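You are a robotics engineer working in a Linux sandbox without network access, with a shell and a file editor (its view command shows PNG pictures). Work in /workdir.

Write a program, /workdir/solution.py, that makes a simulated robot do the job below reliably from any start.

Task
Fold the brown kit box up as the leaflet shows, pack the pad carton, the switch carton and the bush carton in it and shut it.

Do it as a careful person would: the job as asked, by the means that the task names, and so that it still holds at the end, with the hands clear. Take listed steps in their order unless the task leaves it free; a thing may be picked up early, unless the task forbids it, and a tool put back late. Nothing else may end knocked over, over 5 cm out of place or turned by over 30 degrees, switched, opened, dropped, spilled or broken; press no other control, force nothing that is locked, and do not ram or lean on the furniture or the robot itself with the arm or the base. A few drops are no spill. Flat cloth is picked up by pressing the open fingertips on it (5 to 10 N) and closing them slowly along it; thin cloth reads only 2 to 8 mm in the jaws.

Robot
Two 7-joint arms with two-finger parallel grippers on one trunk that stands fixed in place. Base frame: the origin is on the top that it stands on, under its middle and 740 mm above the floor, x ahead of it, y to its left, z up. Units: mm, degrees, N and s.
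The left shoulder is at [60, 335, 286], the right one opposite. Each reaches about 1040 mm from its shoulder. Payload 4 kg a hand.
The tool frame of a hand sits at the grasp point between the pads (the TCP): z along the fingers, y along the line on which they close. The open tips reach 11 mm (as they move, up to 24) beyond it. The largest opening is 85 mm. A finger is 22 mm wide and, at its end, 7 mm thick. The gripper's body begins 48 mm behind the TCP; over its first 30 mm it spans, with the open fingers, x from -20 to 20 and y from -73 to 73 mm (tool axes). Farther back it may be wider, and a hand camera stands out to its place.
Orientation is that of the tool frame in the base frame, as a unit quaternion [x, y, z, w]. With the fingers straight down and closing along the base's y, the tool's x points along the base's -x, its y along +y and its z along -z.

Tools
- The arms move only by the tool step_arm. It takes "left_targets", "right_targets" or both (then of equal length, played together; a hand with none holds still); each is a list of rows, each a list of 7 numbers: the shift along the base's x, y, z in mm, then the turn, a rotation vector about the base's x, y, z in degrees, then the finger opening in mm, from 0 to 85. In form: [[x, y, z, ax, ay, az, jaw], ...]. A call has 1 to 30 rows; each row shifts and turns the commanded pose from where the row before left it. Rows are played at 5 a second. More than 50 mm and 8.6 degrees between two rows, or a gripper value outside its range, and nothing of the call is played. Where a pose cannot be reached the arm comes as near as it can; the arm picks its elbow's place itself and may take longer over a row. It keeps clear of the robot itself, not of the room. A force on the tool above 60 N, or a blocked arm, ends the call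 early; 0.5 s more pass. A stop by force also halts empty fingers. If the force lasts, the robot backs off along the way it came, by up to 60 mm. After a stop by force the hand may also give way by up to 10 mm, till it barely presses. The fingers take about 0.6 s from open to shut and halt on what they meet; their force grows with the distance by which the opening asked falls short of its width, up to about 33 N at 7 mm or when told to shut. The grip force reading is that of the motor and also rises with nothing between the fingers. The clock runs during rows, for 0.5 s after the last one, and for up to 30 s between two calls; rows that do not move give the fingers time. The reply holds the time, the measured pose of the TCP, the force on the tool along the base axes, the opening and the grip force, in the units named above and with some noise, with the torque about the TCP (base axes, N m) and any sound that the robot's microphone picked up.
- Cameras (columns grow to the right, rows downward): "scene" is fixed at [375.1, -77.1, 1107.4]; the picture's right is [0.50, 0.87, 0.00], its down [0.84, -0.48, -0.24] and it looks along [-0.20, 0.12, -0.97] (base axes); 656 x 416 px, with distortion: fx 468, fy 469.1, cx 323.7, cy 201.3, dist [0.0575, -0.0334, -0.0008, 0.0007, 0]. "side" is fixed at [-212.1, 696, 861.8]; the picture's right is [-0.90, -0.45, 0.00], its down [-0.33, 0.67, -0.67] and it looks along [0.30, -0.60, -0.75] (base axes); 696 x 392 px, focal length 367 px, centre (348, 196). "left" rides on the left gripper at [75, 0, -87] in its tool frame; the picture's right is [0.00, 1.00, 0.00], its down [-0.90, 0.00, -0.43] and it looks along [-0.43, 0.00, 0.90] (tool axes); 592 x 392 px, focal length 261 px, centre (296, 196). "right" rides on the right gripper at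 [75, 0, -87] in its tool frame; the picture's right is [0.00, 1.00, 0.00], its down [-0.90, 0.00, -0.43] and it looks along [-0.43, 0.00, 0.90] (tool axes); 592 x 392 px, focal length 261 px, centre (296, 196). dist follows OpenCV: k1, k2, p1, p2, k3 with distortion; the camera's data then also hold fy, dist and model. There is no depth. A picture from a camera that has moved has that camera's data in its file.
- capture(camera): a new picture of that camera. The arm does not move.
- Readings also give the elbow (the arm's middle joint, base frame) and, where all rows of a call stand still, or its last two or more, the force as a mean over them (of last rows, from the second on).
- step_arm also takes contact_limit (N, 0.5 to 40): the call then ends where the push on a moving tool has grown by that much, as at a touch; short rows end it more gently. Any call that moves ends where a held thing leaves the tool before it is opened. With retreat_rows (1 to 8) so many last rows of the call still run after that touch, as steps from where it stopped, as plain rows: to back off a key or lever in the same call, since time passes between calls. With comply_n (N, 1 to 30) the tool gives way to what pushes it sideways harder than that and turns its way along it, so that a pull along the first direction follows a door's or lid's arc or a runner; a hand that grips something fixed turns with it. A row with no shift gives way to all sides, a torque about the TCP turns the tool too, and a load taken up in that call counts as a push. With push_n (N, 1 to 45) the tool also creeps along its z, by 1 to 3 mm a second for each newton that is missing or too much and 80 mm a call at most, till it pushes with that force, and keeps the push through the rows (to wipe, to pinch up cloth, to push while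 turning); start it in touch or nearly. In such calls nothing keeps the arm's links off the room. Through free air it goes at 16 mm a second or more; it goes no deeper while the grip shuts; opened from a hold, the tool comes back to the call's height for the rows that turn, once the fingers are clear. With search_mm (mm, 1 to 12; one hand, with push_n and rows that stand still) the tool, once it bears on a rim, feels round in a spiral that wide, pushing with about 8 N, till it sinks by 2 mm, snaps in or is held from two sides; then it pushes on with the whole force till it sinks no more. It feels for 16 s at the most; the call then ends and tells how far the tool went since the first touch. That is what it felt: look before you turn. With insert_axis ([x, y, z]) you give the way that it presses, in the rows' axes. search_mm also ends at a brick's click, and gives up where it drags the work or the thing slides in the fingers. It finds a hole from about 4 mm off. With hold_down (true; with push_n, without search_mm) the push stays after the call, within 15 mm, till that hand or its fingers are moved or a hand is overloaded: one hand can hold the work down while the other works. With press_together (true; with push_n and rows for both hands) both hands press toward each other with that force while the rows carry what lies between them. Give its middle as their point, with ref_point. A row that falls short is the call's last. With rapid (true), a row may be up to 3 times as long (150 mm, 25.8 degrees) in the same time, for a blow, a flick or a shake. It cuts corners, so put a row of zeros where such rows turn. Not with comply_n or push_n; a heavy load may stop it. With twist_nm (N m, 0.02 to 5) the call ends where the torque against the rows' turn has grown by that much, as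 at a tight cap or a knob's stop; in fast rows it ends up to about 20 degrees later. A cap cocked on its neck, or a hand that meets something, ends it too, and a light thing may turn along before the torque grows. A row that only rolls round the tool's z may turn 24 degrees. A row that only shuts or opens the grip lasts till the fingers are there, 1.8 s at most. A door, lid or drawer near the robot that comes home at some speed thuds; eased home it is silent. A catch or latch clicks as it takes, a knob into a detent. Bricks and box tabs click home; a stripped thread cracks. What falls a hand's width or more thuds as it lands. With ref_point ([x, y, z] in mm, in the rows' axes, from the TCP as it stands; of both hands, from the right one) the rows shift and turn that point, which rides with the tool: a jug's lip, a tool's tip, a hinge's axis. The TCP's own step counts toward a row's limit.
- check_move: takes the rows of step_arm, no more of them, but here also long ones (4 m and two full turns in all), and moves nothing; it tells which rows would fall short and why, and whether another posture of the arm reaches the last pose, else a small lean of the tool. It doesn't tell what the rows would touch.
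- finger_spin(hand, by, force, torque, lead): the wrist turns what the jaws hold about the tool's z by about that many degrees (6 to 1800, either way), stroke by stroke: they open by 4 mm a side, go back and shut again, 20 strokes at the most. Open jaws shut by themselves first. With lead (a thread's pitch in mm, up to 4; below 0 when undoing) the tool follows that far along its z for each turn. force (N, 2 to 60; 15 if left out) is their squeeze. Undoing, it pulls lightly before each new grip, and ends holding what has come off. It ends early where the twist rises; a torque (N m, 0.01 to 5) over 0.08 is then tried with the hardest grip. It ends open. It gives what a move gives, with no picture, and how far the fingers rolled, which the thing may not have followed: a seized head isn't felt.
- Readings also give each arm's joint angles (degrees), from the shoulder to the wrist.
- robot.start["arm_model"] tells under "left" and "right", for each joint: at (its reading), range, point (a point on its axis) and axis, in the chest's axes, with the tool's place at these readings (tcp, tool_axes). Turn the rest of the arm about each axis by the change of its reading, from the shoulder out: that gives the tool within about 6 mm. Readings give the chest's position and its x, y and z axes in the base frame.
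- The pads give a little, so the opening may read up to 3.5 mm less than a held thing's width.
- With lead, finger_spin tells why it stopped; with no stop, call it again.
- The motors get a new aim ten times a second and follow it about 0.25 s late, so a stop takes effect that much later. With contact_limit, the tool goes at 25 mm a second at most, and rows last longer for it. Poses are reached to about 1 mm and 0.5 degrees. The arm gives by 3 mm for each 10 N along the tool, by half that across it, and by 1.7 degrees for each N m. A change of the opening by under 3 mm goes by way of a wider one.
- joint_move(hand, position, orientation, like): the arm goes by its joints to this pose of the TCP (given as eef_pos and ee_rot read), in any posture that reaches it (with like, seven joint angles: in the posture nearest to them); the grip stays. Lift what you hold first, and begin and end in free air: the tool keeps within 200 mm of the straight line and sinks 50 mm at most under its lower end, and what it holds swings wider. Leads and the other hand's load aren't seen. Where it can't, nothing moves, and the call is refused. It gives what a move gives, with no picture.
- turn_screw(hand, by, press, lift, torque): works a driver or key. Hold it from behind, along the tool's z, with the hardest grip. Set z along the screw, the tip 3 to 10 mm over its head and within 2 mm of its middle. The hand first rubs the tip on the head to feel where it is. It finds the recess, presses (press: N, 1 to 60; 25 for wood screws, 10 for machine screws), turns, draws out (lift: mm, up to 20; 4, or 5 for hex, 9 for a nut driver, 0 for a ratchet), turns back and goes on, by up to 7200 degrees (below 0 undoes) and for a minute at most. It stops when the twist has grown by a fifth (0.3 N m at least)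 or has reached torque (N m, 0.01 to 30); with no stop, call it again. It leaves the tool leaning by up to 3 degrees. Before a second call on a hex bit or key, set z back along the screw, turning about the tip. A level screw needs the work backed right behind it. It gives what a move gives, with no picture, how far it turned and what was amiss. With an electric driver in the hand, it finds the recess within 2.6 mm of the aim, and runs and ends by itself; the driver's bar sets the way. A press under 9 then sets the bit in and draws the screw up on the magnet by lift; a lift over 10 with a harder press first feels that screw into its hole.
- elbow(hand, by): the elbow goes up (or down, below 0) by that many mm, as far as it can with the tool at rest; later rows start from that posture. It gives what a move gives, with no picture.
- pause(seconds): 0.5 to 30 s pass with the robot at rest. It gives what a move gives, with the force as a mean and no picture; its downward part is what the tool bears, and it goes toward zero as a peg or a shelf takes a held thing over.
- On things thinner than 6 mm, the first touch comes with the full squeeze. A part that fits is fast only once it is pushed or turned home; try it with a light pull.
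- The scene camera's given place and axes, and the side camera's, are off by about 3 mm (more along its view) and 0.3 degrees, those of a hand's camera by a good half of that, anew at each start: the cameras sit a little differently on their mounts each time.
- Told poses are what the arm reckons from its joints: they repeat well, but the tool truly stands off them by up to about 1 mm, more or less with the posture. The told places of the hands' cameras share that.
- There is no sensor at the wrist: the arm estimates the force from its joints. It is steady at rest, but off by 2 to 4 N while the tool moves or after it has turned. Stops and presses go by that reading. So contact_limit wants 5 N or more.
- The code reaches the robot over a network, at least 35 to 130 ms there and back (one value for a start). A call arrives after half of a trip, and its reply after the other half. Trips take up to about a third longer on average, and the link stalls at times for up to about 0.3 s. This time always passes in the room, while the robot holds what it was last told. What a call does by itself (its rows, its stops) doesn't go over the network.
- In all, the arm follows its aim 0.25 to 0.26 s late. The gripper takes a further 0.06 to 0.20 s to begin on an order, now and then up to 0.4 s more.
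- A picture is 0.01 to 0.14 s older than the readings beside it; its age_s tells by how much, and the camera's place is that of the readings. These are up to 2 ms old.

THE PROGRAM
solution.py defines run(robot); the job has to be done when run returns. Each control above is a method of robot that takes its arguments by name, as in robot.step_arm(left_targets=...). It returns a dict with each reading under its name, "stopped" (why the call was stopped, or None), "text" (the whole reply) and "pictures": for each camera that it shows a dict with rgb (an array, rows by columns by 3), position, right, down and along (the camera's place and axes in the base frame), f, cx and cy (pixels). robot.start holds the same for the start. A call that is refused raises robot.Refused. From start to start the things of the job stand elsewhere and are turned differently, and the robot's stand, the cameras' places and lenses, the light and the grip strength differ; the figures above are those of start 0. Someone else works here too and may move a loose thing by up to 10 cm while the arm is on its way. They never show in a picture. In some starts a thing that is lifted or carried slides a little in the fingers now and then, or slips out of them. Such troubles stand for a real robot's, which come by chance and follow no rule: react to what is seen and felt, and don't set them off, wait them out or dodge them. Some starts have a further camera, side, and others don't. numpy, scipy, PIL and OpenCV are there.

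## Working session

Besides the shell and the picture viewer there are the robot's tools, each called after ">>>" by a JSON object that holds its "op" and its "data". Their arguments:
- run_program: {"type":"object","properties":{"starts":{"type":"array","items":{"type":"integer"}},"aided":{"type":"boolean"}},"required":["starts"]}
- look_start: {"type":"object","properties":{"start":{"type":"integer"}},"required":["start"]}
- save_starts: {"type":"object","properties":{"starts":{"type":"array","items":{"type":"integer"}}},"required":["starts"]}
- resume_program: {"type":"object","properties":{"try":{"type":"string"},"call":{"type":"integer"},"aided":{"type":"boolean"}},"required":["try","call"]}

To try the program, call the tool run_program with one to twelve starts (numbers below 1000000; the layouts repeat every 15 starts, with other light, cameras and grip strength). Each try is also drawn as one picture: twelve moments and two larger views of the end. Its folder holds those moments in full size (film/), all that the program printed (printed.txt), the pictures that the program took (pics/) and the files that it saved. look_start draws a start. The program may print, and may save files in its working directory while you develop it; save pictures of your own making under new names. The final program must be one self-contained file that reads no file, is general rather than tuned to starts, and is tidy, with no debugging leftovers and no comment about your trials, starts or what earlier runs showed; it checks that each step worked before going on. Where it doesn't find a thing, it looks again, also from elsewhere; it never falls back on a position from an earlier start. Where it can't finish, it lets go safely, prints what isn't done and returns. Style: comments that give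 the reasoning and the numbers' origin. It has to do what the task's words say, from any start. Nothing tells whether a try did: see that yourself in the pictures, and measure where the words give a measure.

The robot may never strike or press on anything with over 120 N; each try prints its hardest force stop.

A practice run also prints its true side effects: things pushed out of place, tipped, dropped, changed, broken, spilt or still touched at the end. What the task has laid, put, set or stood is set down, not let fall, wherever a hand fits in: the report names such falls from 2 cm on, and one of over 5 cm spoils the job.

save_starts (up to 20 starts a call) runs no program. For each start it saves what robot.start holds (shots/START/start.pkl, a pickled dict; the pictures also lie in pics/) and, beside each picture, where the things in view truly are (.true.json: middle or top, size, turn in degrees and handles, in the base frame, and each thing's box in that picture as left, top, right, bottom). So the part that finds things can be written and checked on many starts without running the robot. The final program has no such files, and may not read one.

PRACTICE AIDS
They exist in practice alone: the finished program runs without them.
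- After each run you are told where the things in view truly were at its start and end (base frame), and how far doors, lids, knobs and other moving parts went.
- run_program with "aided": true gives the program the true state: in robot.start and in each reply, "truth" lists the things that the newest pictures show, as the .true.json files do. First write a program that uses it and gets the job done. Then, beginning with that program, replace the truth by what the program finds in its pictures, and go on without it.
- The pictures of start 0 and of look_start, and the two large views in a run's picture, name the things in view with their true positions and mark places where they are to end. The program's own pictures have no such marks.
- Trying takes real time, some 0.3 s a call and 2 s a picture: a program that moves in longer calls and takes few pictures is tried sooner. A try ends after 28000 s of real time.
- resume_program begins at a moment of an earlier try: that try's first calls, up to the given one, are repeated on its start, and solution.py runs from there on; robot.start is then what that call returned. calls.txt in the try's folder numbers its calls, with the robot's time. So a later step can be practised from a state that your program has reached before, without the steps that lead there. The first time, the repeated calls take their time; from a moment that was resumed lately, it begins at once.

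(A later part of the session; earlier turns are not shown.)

View /workdir/runs/058_start128/film.png

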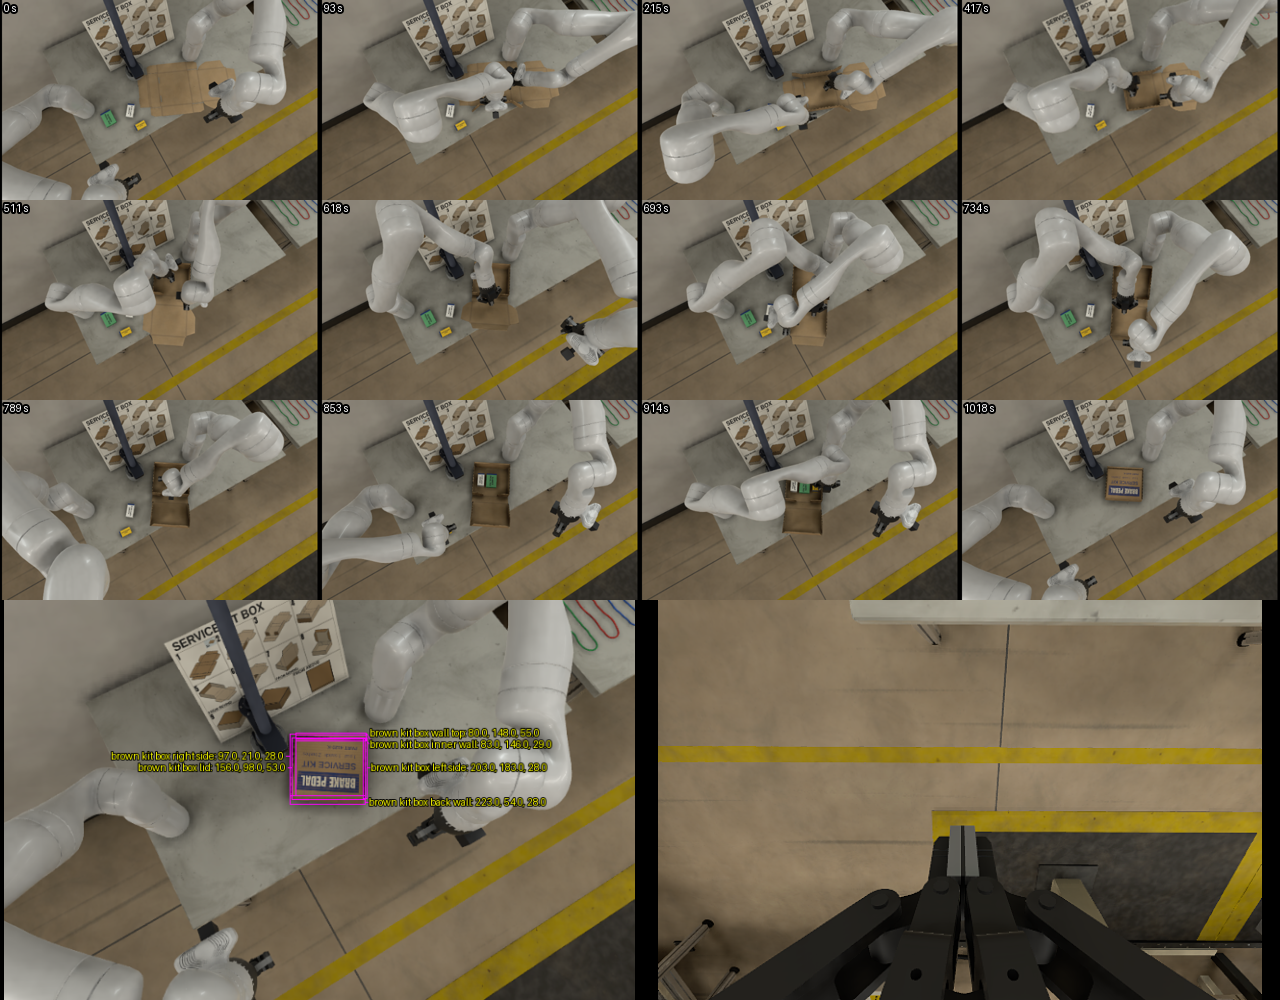

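```bash
cd /workdir && sed -n 1,700p solution.py
```

```text
"""Folds the kit box as its leaflet shows, packs the three cartons in it and shuts it.

The box is kept as a model of panels and creases, which is fitted to the cameras' pictures before
and after every step. One hand holds the box down while the other bends a crease so far past its
angle that the card springs back to it. Which arm does what, and how the hands lean, is worked out
from a model of the arms and the room; where no way is found, the box is slid to a better place.
A step that fails, or finds a thing moved or dropped, is begun again from a fresh look.

Units are mm, degrees, N and s.
"""
import contextlib
import copy
import functools
import itertools
import re
from collections import namedtuple

import cv2
import numpy as np
from scipy.sparse.csgraph import dijkstra
from scipy.spatial import cKDTree
from scipy.spatial.distance import cdist
from scipy.spatial.transform import Rotation

# ---------------------------------------------------------------- geometry

X, Y, Z = np.eye(3)
HANDS = ("left", "right")
OTHER = {"left": "right", "right": "left"}
Pose = namedtuple("Pose", "p R jaw")  # a hand: TCP, tool axes as columns, opening


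class Trouble(Exception):
    """A step could not be done."""


class Unreachable(Trouble):
    """The arms can't do a thing where it lies."""


class Blocked(Trouble):
    """An arm finds no way to a posture."""

    def __init__(self, hand, q):
        super().__init__("the %s arm finds no free way" % hand)
        self.goal = hand, q


def _turn(degrees, i, j):
    a = np.radians(degrees)
    m = np.zeros(np.shape(a) + (3, 3))
    m[..., 3 - i - j, 3 - i - j] = 1
    m[..., i, i] = m[..., j, j] = np.cos(a)
    m[..., j, i] = np.sin(a)
    m[..., i, j] = -m[..., j, i]
    return m


def rx(degrees):
    return _turn(degrees, 1, 2)


def ry(degrees):
    return _turn(degrees, 2, 0)


def rz(degrees):
    return _turn(degrees, 0, 1)


def about(axis, degrees):
    return Rotation.from_rotvec(np.asarray(axis, float) * degrees, degrees=True).as_matrix()


def sin(degrees):
    return np.sin(np.radians(degrees))


def cos(degrees):
    return np.cos(np.radians(degrees))


def atan2(y, x):
    return np.degrees(np.arctan2(y, x))


def acos(x):
    return np.degrees(np.arccos(np.clip(x, -1, 1)))


def wrap(degrees):
    return (degrees + 180) % 360 - 180


def norm(v):
    return np.sqrt(np.einsum("...i,...i->...", v, v))


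def unit(v):
    v = np.asarray(v, float)
    return v / np.maximum(norm(v), 1e-9)[..., None]


def turn_between(r0, r1):
    return Rotation.from_matrix(r1 @ r0.T).as_rotvec(degrees=True)


class Place(namedtuple("Place", "x y yaw")):
    """Where a thing lies on the bench."""

    def to_base(self, points):
        return np.asarray(points, float) @ rz(self.yaw).T + [self.x, self.y, 0]

    def from_base(self, points):
        return (np.asarray(points, float) - [self.x, self.y, 0]) @ rz(self.yaw)

    def pose(self, pose):
        return pose._replace(p=self.to_base(pose.p), R=rz(self.yaw) @ pose.R)

    def local(self, pose):
        return pose._replace(p=self.from_base(pose.p), R=rz(-self.yaw) @ pose.R)


def lay(points, places):
    """A thing's points with it lying at each of an array of places."""
    return points @ np.swapaxes(rz(places[:, 2]), 1, 2) + (places * [1, 1, 0])[:, None]


def ramp(value, low, high):
    """0 at low, 1 at high, and no more or less beyond them."""
    return np.clip((value - low) / (high - low), 0, 1)


def oblong(length, width, z=0.0, x=0.0):
    """The corners of a level rectangle, anticlockwise."""
    return np.array([[-1, -1, 0], [1, -1, 0], [1, 1, 0], [-1, 1, 0]]) * [length / 2, width / 2, 0] + [x, 0, z]


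def grid(xs, ys, yaws):
    return np.stack(np.meshgrid(xs, ys, yaws), -1).reshape(-1, 3).astype(float)


def between(a, b, mm, degrees, jaw=85.0):
    """The poses after a up to b, in steps no longer than those given."""
    turn = turn_between(a.R, b.R)
    n = int(max(norm(b.p - a.p) / mm, norm(turn) / degrees, abs(b.jaw - a.jaw) / jaw)) + 1
    return [Pose(a.p + (b.p - a.p) * t, about(turn, t) @ a.R, a.jaw + (b.jaw - a.jaw) * t)
            for t in np.arange(1, n + 1) / n]


def filled(path, mm=25.0, degrees=8.0):
    return path[:1] + [p for a, b in zip(path, path[1:]) for p in between(a, b, mm, degrees)]


def stacked(paths):
    """Paths of equal length as one Pose of arrays (step, path, ...)."""
    return Pose(*(np.array([[pose[k] for pose in step] for step in zip(*paths)]) for k in range(3)))


def shifted(pose, by):
    return pose._replace(p=pose.p + by)


def reach(jaw):
    """How far the fingertips stand beyond the TCP: they swing on links of 57.5 mm,
    from 11 mm when open to 24 mm when shut."""
    return np.sqrt(57.5 ** 2 - (jaw / 2 - 5.5) ** 2) - 33.0


def tip_at(point, axes, jaw, y=0.0, x=0.0):
    """The pose that puts the spot (x, y) of the fingertips' plane at a point."""
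    return Pose(np.asarray(point, float) - axes @ [x, y, reach(jaw)], axes, float(jaw))


def facing(z, x):
    """Tool axes with the fingers along z and the camera towards x."""
    z = unit(z)
    x = unit(x - z * np.dot(x, z))
    return np.column_stack([x, np.cross(z, x), z])


# ---------------------------------------------------------------- the arms

# From robot.start["arm_model"] turned back to zero. The right arm is the left one's
# mirror image and has the same readings.
SHOULDER = np.array([60.0, 330.0, 285.7])
UPPER = np.array([0.0, 11.75, 420.76])
FORE = np.array([0.0, -12.9, 314.36])
WRIST_TO_TCP = 309.5
LOW = np.array([-175.0, -126, -175, 12, -175, -117, -175])  # the elbow is kept from going straight
HIGH = np.array([175.0, 126, 175, 145, 175, 117, 175])
MIRROR = {"left": np.ones(3), "right": np.array([1.0, -1.0, 1.0])}

# Balls (x, y, z, radius; tool frame) that cover the hand, as measured in pictures:
# palm, body, wrist, the block behind, the camera and the wide housing over the camera.
HAND_BALLS = np.array([
    [0, 0, -68, 27], [0, 0, -108, 43], [0, 0, -150, 43], [0, 0, -200, 43], [0, 0, -255, 48],
    [-42, 0, -93, 25], [80, 0, -98, 24], [58, 26, -150, 28], [58, -26, -150, 28]], float)
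ARM_RADII = np.array([52.0, 52, 52, 54, 62, 50, 48, 46, 56])
RADII = np.r_[ARM_RADII, HAND_BALLS[:, 3], [13, 13, 21, 21, 20, 20]]
TIPS = slice(18, 20)
Options = namedtuple("Options", "path q merit")

# The robot's fixed parts as rods (end, end, radius), as measured in pictures: the two
# arms' columns, and the camera post's foot, plate, pole and head (whichever way it's turned).
STAND = [((60, 330, 0), (60, 330, 290), 54), ((60, -330, 0), (60, -330, 290), 54),
         ((0, 0, 0), (0, 0, 35), 50), ((-110, 16, 88), (50, 16, 88), 21),
         ((-110, -16, 88), (50, -16, 88), 21), ((-10, 0, 100), (-185, 0, 865), 24),
         ((-175, 0, 860), (-155, 0, 845), 95)]


def forward(hand, q):
    """Elbow, wrist, TCP and tool axes at joint angles q (any number of postures)."""
    q, m = np.asarray(q, float), MIRROR[hand]
    a = rz(-q[..., 0]) @ ry(q[..., 1])
    b = a @ rz(q[..., 2]) @ ry(q[..., 3])
    tool = b @ rz(q[..., 4]) @ ry(q[..., 5]) @ rz(q[..., 6] + 180)
    elbow = SHOULDER + a @ UPPER
    wrist = elbow + b @ FORE
    return elbow * m, wrist * m, (wrist + WRIST_TO_TCP * tool[..., 2]) * m, tool * m * m[:, None]


def postures(hand, p, axes, swivels):
    """Joint angles (..., posture, joint) for any number of poses, with the elbow swung out of
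    the upright by each of some angles and the wrist bent either way. A pose out of reach gets
    an elbow that is past its range."""
    m, swivel = MIRROR[hand], np.asarray(swivels, float)[:, None]
    tool = (axes * m * m[:, None])[..., None, :, :]
    aim = wrist = p[..., None, :] * m - WRIST_TO_TCP * tool[..., 2] - SHOULDER
    for _ in range(3):  # the links' small sideways offsets are taken up by iterating
        line, d = unit(aim), np.clip(norm(aim), 110, 735)[..., None]
        side = unit(np.cross(Z, line))
        along = (UPPER[2] ** 2 - FORE[2] ** 2 + d * d) / (2 * d)
        elbow = along * line + np.sqrt(UPPER[2] ** 2 - along ** 2) * (
            cos(swivel) * np.cross(line, side) + sin(swivel) * side)
        q1, q2 = -atan2(elbow[..., 1], elbow[..., 0]), acos(elbow[..., 2] / UPPER[2])
        a = rz(-q1) @ ry(q2)
        fore = np.einsum("...ji,...j->...i", a, line * d - elbow)
        q3, q4 = atan2(fore[..., 1], fore[..., 0]), acos(fore[..., 2] / FORE[2])
        b = a @ rz(q3) @ ry(q4)
        aim = wrist - UPPER[1] * a[..., 1] - FORE[1] * b[..., 1]
    c = np.swapaxes(b, -1, -2) @ tool * [-1, -1, 1]
    return np.concatenate([np.stack(
        [q1, q2, q3, q4, atan2(way * c[..., 1, 2], way * c[..., 0, 2]), way * acos(c[..., 2, 2]),
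         atan2(way * c[..., 2, 1], -way * c[..., 2, 0])], -1) for way in (1, -1)], -2)


def compliance(hand, q):
    """How far the TCP gives (mm) for each newton: the 0.3 mm of the robot's description, and
    more at full stretch, where the four large joints yield (1100 N m a radian, as measured)."""
    levers = (forward(hand, q + 0.01 * np.eye(7)[:4])[2] - forward(hand, q)[2]) / np.radians(0.01)
    return 0.3 * np.eye(3) + levers.T @ levers / 1100e3


def joint_room(q):
    """Degrees left to the nearest end of a joint's range. The folded elbow's count double:
    that limit is one of distance alone."""
    return np.minimum(q - LOW, (HIGH - q) * [1, 1, 1, 2, 1, 1, 1]).min(-1)


def swing(q0, q1):
    """How far apart two postures are; a roll of the hand counts for little."""
    return np.abs((q1 - q0) * [1, 1, 1, 1, 1, 1, 0.4]).max(-1)


def follow(hand, q, path):
    """The joint angles (pose, posture, joint) that step_arm takes along a path from each of
    the postures q: it moves the joints as little as it can. Also each posture's worst miss."""
    m, q = MIRROR[hand], np.array(q, float)
    trace, miss = [], np.zeros(len(q))
    for pose in path:
        tool = pose.R * m * m[:, None]
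        aim = pose.p * m - WRIST_TO_TCP * tool[:, 2]
        for _ in range(3):
            frames = [rz(-q[:, 0])]
            for k, turn in enumerate((ry, rz, ry, rz, ry, rz), 1):
                frames.append(frames[-1] @ turn(q[:, k]))
            axes = np.stack([f[..., 1 if k % 2 else 2] for k, f in enumerate(frames)], 1)
            axes[:, 0] *= -1
            fore = frames[3] @ FORE
            arm = frames[1] @ UPPER + fore
            levers = np.stack([arm, arm, fore, fore, 0 * arm, 0 * arm, 0 * arm], 1)
            jacobian = np.concatenate([np.cross(axes, levers) / 300, axes], 2)
            d = tool @ np.swapaxes(frames[6] * [-1, -1, 1], 1, 2)
            twist = np.stack([d[:, 2, 1] - d[:, 1, 2], d[:, 0, 2] - d[:, 2, 0],
                              d[:, 1, 0] - d[:, 0, 1]], 1) / 2
            error = np.concatenate([(aim - SHOULDER - arm) / 300, twist], 1)
            square = np.swapaxes(jacobian, 1, 2) @ jacobian + 1e-3 * np.eye(6)
            q = q + np.degrees((jacobian @ np.linalg.solve(square, error[..., None]))[..., 0])
        miss = np.maximum(miss, 300 * norm(error))
        trace.append(q)
    return np.array(trace), miss


def hand_balls(p, axes, jaw):
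    """The middles of the balls that cover a hand; the last six are tips and knuckles."""
    jaw = np.asarray(jaw, float)
    fingers = [np.stack([0 * jaw, way * y, z], -1)
               for y, z in ((jaw / 2 + 4, reach(jaw) - 14), (jaw / 2 + 16, reach(jaw) - 48),
                            (46 + jaw / 6, -62 - jaw / 5)) for way in (1, -1)]
    fixed = np.broadcast_to(HAND_BALLS[:, :3], jaw.shape + (len(HAND_BALLS), 3))
    local = np.concatenate([fixed, np.stack(fingers, -2)], -2)
    return local @ np.swapaxes(axes, -1, -2) + p[..., None, :]


def arm_balls(hand, q, jaw):
    """The middles of the balls (RADII) that cover an arm and its hand."""
    elbow, wrist, p, axes = forward(hand, q)
    shoulder = SHOULDER * MIRROR[hand]
    links = [shoulder + (elbow - shoulder) * t for t in (0.2, 0.4, 0.6, 0.8, 1.0)]
    links += [elbow + (wrist - elbow) * t for t in (0.25, 0.5, 0.75, 1.0)]
    return np.concatenate([np.stack(links, -2), hand_balls(p, axes, jaw)], -2)


def to_rod(points, a, b):
    d, w = np.subtract(b, a, dtype=float), points - a
    t = np.clip(np.einsum("...i,...i->...", w, d) / norm(d) ** 2, 0, 1)
    return norm(w - t[..., None] * d)


def to_stand(points):
    return np.min([to_rod(points, a, b) - r for a, b, r in STAND], 0)


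def to_balls(points, middles, radii):
    """Each point's distance from the nearest of some balls."""
    return (cdist(points.reshape(-1, 3), middles) - radii).min(-1).reshape(points.shape[:-1])


def hand_gap(pose, dots):
    """The least gap between some dots and a hand without its fingers' last 38 mm. The fingers'
    links form a wedge, 39 mm thick, that widens by 32 mm a side at once and then up to 62."""
    local = (dots - pose.p) @ pose.R
    x, y, z = np.abs(local[:, 0]), np.abs(local[:, 1]) - pose.jaw / 2, local[:, 2] - reach(pose.jaw)
    wedge = np.max([x - 19.5, z + 38, 0.47 * (y - 15) + 0.88 * (z + 38), 0.78 * (y - 32) + 0.62 * (z + 47),
                    y - 62 + pose.jaw / 3, -z - 120], 0)
    return np.minimum(wedge, to_balls(local, HAND_BALLS[:, :3], HAND_BALLS[:, 3])).min(initial=500)


def finger_gap(pose, dots):
    x, y, z = np.abs((dots - pose.p) @ pose.R - (reach(pose.jaw) - 20) * Z).T
    return np.max([x - 11, np.abs(y - pose.jaw / 2 - 6.5) - 6.5, z - 20], 0).min()


BENCH = (1200.0, 750.0)


def block(place, faces):
    """A convex block as rows of outward normal and offset, from a normal and a point a face."""
    return np.array([[*n, n @ place.to_base(point)]
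                     for normal, point in faces for n in [rz(place.yaw) @ unit(normal)]])


class Room:
    """What the arms keep clear of: the bench, the wall along its back, the leaflet's wedge of
    420 by 193 by 265 mm, and the robot's own stand."""

    def __init__(self, bench, leaflet):
        self.bench = bench
        self.barred = []  # hands and postures to which no way was found
        self.chance = np.random.default_rng(0)
        self.blocks = [block(bench, [(-Y, BENCH[1] / 2 * Y)]), block(leaflet, [
            (X, 212 * X), (-X, -212 * X), (Z, 268 * Z), (rx(62) @ Z, -3 * Y), (rx(8) @ Y, 196 * Y)])]

    def inside(self, points):
        """How far points lie inside the bench's edge."""
        return (np.array(BENCH) / 2 - np.abs(self.bench.from_base(points)[..., :2])).min(-1)

    def places(self, step, yaws):
        places = grid(*(np.arange(-size / 2, size / 2, step) for size in BENCH), yaws)
        return self.bench.to_base(places) + self.bench.yaw * Z

    def gaps(self, points, stand=True):
        gap = to_stand(points) if stand else np.inf
        for faces in self.blocks:
            gap = np.minimum(gap, (points @ faces[:, :3].T - faces[:, 3]).max(-1))
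        return gap

    def clearance(self, hand, q, jaw, others=(), floor=None):
        """The least gap between an arm and the room, itself and other sets of balls. Without
        a floor to stay over, the fingers may touch the bench and the hand come close to it."""
< truncated lines 382-410 >
...:
        """The ways in which an arm could play any of some paths (a Pose of arrays: step, path),
        reckoned with the elbow's swing held fixed: each one's path, postures and merit."""
        span = norm(paths.p - WRIST_TO_TCP * paths.R[..., 2] - SHOULDER * MIRROR[hand])
        near = np.nonzero((span.min(0) > 240) & (span.max(0) < 730))[0]
        q = postures(hand, paths.p[:, near], paths.R[:, near], swivels)
        merit = self.merit(hand, q, paths.jaw[:, near, None], others)
        for barred in (posture for which, posture in self.barred[-3:] if which == hand):
            merit[np.abs(q[0] - barred)[..., :6].max(-1) < 40] = 0
        path, posture = np.nonzero(merit > 0)
        return Options(near[path], q[:, path, posture], merit[path, posture])

    def rehearse(self, hand, q, path, others=()):
        """The postures that an arm will really go through along a path, and their merit."""
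        path = filled(path)
        trace, miss = follow(hand, [q], path)
        merit = self.merit(hand, trace, np.array([[pose.jaw] for pose in path]), others)
        leap = np.abs(np.diff(trace, axis=0, prepend=trace[:1])).max()
        return trace[:, 0], min(merit[0], 2 - miss[0], (40 - leap) / 20)

    def way(self, hand, q0, q1, jaw, others, floor, shunned):
        """Postures that lead from q0 to q1 by straight lines in the joints: two random trees
        are grown till they meet, and the result is cut short. None if there is no way."""
        ends, wanted = np.array([q0, q1]), 35  # mm; 25 still cover the errors of the room's model
        end_gaps = self.clearance(hand, ends, jaw, others, floor)
        shunned = [(q, min(25, np.abs(ends - q)[:, :4].max(1).min() - 1)) for q in shunned]

        def advance(a, b):
            """The posture b, or one a little short of what bars the way to it."""
            line = np.linspace(a, b, int(swing(a, b) / 2.5) + 2)
            near_end = end_gaps - 2 + 0.6 * swing(line[:, None], ends)  # an end may have less room itself
            free = self.clearance(hand, line, jaw, others, floor) >= np.minimum(wanted, near_end.min(1))
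            for q, radius in shunned:
                free &= np.abs(line - q)[:, :4].max(1) > radius
            return b if free.all() else line[max(free.argmin() - 3, 0)]

        def grow(tree, aim):
            k = int(norm((np.array([branch[-1] for branch in tree]) - aim) * weight).argmin())
            new = advance(tree[k][-1], aim)
            if new is aim or swing(tree[k][-1], new) > 5:
                tree.append(tree[k] + [new])
                return new
            return None

        def cut_short(way):
            way = [way[0]] + [q for a, b in zip(way, way[1:]) for q in ((a + b) / 2, b)]
            short, k = way[:1], 0
            while k < len(way) - 1:
                k = next(j for j in range(len(way) - 1, k, -1) if j == k + 1 or advance(way[k], way[j]) is way[j])
                short.append(way[k])
            return short

        if (self.gaps(arm_balls(hand, q1, jaw), stand=False) < RADII - 20).any():
            return None
        if advance(q0, q1) is q1:
            return [q0, q1]
        weight = np.array([1, 1.5, 1, 1.2, 0.6, 0.8, 0.3])
        chance, trees = self.chance, ([[q0]], [[q1]])
        for n in range(4000):
            wanted = 25 if n > 1500 else wanted
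            aim = q0 + (q1 - q0) * chance.random(7) + chance.normal(0, min(15 + n / 20, 55), 7)
            aim[[1, 3]] *= chance.uniform((-0.6, 0.3), 1.0)  # the free space is overhead
            aim[[1, 3]] = np.maximum(aim[[1, 3]], (-27, 30))  # beyond that joint_move balks
            new = grow(trees[n % 2], np.clip(aim, LOW + 8, HIGH - 8))
            if new is not None and grow(trees[1 - n % 2], new) is new:
                return cut_short(cut_short(trees[1][-1] + trees[0][-1][-2::-1])[::-1])
        return None


class Arms:
    """Moves the robot, and keeps track of the poses that it has been told."""

    def __init__(self, robot):
        self.robot, self.room, self.clicks = robot, None, 0
        self.reply = robot.pause(seconds=0.5)
        self.told = {hand: self.measured(hand) for hand in HANDS}

    def measured(self, hand):
        return Pose(np.array(self.reply[hand + "_eef_pos"]),
                    Rotation.from_quat(self.reply[hand + "_ee_rot"]).as_matrix(),
                    float(np.clip(self.reply[hand + "_width"], 0, 85)))

    def joints(self, hand):
        return np.array(self.reply[hand + "_joint angles"])

    def force(self, hand):
        return np.array(self.reply[hand + "_wrist_force"])

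    def balls(self, hand):
        return arm_balls(hand, self.joints(hand), self.told[hand].jaw), RADII

    def wait(self, seconds):
        self.reply = self.robot.pause(seconds=seconds)

    def resync(self, hand):
        self.told[hand] = self.measured(hand)._replace(jaw=self.told[hand].jaw)

    def play(self, hand, path, mm=10.0, degrees=5.0, jaw=12.0, rest=0, laden=False, **options):
        """Take a hand through some poses, by at most so much a row. True if it got to the
        end, False if it was stopped or a pose was out of its reach."""
        poses = [p for a, b in zip([self.told[hand]] + path, path)
                 for p in between(a, b, mm, degrees, jaw)] + [path[-1]] * rest
        while poses:
            poses = between(self.told[hand], poses[0], 45, 8) + poses[1:]
            batch, poses = poses[:30], poses[30:]
            rows = [[*(b.p - a.p).tolist(), *turn_between(a.R, b.R).tolist(),
                     float(np.clip(b.jaw, 0, 85))] for a, b in zip([self.told[hand]] + batch, batch)]
            self.reply = self.robot.step_arm(**{hand + "_targets": rows}, **options)
            self.told[hand], text = batch[-1], self.reply["text"]
            self.clicks += sum(heard.count("click") for heard in re.findall("heard:.*", text))
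            if self.reply["stopped"] or "out of reach" in text:
                row = re.search(r"stopped in row (\d+)", text)
                done = min(int(row.group(1)), len(batch)) if row else len(batch)
                self.told[hand] = batch[done - 1]
                self.resync(hand)
                if laden or "left the tool" not in text:
                    return False
                poses = batch[done - 1:] + poses  # card that was only pressed on is reported too
        return True

    def travel(self, hand, pose, q, things, floor=25.0):
        """Go through free air to a pose in the posture q, clear of some sets of balls."""
        others = [self.balls(OTHER[hand])] + list(things)
        if self.told[hand].jaw > pose.jaw + 20:
            self.play(hand, [self.told[hand]._replace(jaw=pose.jaw)], jaw=30)
        jaw = self.told[hand].jaw
        shunned = []
        for _ in range(4):
            way = self.room.way(hand, self.joints(hand), q, jaw, others, floor, shunned)
            if way is None:
                break
            # joint_move picks its own way; over short hops that is the straight one.
            hops = [hop for a, b in zip(way, way[1:]) if swing(a, b) > 1
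                    for hop in np.linspace(a, b, int(swing(a, b) / 45) + 2)[1:]]
            shunned.append(next((hop for hop in hops if not self.hop(hand, hop)), None))
            if shunned[-1] is None:
                if norm(self.told[hand].p - pose.p) > 0.5 or abs(jaw - pose.jaw) > 0.5:
                    self.play(hand, [pose], jaw=30)
                return
        raise Blocked(hand, q)

    def hop(self, hand, q):
        """True if the arm got to a posture."""
        _, _, p, axes = forward(hand, q)
        try:
            self.reply = self.robot.joint_move(
                hand=hand, position=p.tolist(), like=q.tolist(),
                orientation=Rotation.from_matrix(axes).as_quat().tolist())
        except self.robot.Refused:
            now = self.joints(hand)
            return swing(now, q) > 24 and self.hop(hand, (now + q) / 2) and self.hop(hand, q)
        self.told[hand] = Pose(p, axes, self.told[hand].jaw)
        if self.reply["stopped"]:
            self.resync(hand)
            raise Trouble("the %s arm was stopped on its way" % hand)
        return swing(self.joints(hand), q) < 30
# ---------------------------------------------------------------- the box

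# The flat blank as measured in the hand cameras' pictures. Box frame: the origin is under the
# middle of the floor, x points to the right side and y to the lid. The card is 3 mm thick and
# bends about its middle. pivot is a point of a panel's crease, out leads away from the crease.
# The box can rock on the crease between floor and back wall, so their angles count from the bench.
CARD = 3.0
Panel = namedtuple("Panel", "parent pivot out length outline")


def _panels():
    def across(half):
        return half + [(-x, y) for x, y in half[::-1]]

    table = {
        "floor": (None, (0, 86.9), (0, -1), across([(96.5, -86.5), (96.5, 86.9)])),
        "front wall": ("floor", (0, -86.5), (0, -1), across([(97.5, -139.6), (97.5, -86.5)])),
        "wall top": ("front wall", (0, -139.6), (0, -1), across([(93.5, -146.4), (93.5, -139.6)])),
        "inner wall": ("wall top", (0, -146.4), (0, -1), across([(91.5, -197.5), (93.5, -146.4)])),
        "back wall": (None, (0, 86.9), (0, 1), across([(97, 86.9), (97, 139.8)])),
        "lid": ("back wall", (0, 139.8), (0, 1), across([(92.2, 139.8), (92.2, 302.7)])),
        "flap": ("lid", (0, 302.7), (0, 1), across([(86, 302.7), (76, 346.7)]))}
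    ear = [(100, 83.2), (148.3, 83.2), (148.3, 125), (138, 142.5), (100, 142.5)]
    wing = [(92.2, 146), (100, 147), (110, 154), (120, 165), (136, 194), (136, 277), (92.2, 295)]
    side = [(96.5, -84.5), (149.7, -84.5), (149.7, 84.5), (96.5, 84.5)]
    for which, s in (("left", -1), ("right", 1)):
        table[which + " side"] = ("floor", (96.5 * s, 0), (s, 0), np.multiply(side, [s, 1])[::s])
        table[which + " wing"] = ("lid", (92.2 * s, 235), (s, 0), np.multiply(wing, [s, 1])[::s])
        for end, e in (("front", -1), ("back", 1)):
            table["%s %s ear" % (which, end)] = (which + " side", (96.5 * s, 83.2 * e), (0, e),
                                                 np.multiply(ear, [s, e])[::s * e])
    panels = {}
    for name, (parent, pivot, out, outline) in table.items():
        pivot, out = np.r_[pivot, CARD / 2], np.r_[out, 0.0]
        outline = np.c_[outline, np.full(len(outline), CARD / 2)]
        panels[name] = Panel(parent, pivot, out, ((outline - pivot) @ out).max(), outline)
    return panels


PANELS = _panels()
UNMOVED = np.eye(3), np.zeros(3)


def frames(angles):
    """For each panel, the turn and the shift that take it from the flat blank to its place
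    when the creases are at these angles (flat where none is given)."""
    found = {}
    for name, panel in PANELS.items():
        turn, shift = found.get(panel.parent, UNMOVED)
        own = turn @ about(np.cross(panel.out, Z), angles.get(name, 0.0))
        found[name] = own, shift + (turn - own) @ panel.pivot
    return found


def rocked(angles, onto_lid):
    """The state with the box lying on its lid, or on its floor. The raised body's weight opens
    the crease between them by a fifth."""
    bend = angles.get("back wall", 0) + angles.get("floor", 0) / 0.8
    return {**angles, "floor": 0.8 * bend * onto_lid, "back wall": bend * (not onto_lid)}


def outlines(angles):
    return [PANELS[name].outline @ turn.T + shift for name, (turn, shift) in frames(angles).items()]


def _dots(outline, step=10.0):
    rim = [a + (b - a) * t for a, b in zip(outline, np.roll(outline, -1, 0))
           for t in np.linspace(0, 1, int(norm(b - a) / step) + 1, endpoint=False)]
    low, high = outline.min(0), outline.max(0)
    inner = [(x, y, CARD / 2) for x in np.arange(low[0], high[0], 2.2 * step)
             for y in np.arange(low[1], high[1], 2.2 * step)
             if cv2.pointPolygonTest(outline[:, :2].astype(np.float32), (x, y), True) > 8]
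    return np.array(rim + inner)


DOTS = {name: _dots(panel.outline) for name, panel in PANELS.items()}


def card_dots(*states, above=-1.0, without=()):
    """Dots all over the card (box frame) in each of these states, above a height."""
    dots = np.vstack([DOTS[name] @ turn.T + shift
                      for angles in states for name, (turn, shift) in frames(angles).items()
                      if name not in without])
    return np.unique(dots[dots[:, 2] > above].round(), axis=0)


class Crease:
    """A panel's crease as it lies in the box frame. Its points are given by how far they are
    out (along the unfolded panel), up (where the panel points at 90 degrees) and along it."""

    def __init__(self, name, angles):
        panel = PANELS[name]
        turn, shift = frames(angles).get(panel.parent, UNMOVED)
        self.origin, self.out, self.up = turn @ panel.pivot + shift, turn @ panel.out, turn @ Z
        self.axis = np.cross(self.out, self.up)

    def point(self, out, up, along=0.0):
        return self.origin + out * self.out + up * self.up + along * self.axis

    def ray(self, degrees):
        return cos(degrees) * self.out + sin(degrees) * self.up


# ---------------------------------------------------------------- the folds

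def link(length, angle):
    """A panel's span (out, up) as seen along its crease. The lengths used with it are those of
    PANELS: walls 53, wall top 7, inner wall 51, lid 163, and back wall with lid 216 mm."""
    return length * np.array([cos(angle), sin(angle)])


class Pusher:
    """Shut fingers that push a panel with their flank, the stiff way of the fingers. They lean
    along the crease as wanted, and 4 degrees inward so that the leading edge is the lowest."""

    def __init__(self, crease, along, lean, flip, stand=94):
        self.crease, self.along, self.lean, self.flip = crease, along, lean, flip
        self.axes = facing(-cos(lean) * crease.ray(stand) - sin(lean) * crease.axis,
                           flip * crease.ray(stand - 90))
        self.low = -np.sign(round(self.axes[:, 1] @ crease.up, 3))

    def at(self, out, up, flank=1, along=None):
        """The tips' leading (1) or trailing (-1) edge at a point."""
        point = self.crease.point(out, up, self.along if along is None else along)
        return tip_at(point, self.axes, 0, 7 * self.low, -11 * self.flip * flank)

    def against(self, hinge, angle, length, inset=16.0, gap=0.0, along=None):
        """Against the outside of a panel that points at an angle from a hinge (out, up): the
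        flank on its edge while it overhangs, then the tips on its face, inset from the edge."""
        if angle < 90:
            spot = length * cos(angle) + gap, max(-hinge[1], length * sin(angle) - inset)
        else:
            spot = (length - inset) * cos(angle), (length - inset) * sin(angle)
        face = np.add(hinge, spot) + CARD / 2 * np.array([sin(angle), max(0, -cos(angle))])
        return self.at(*face, 1 if angle < 184 else -1, along)
```

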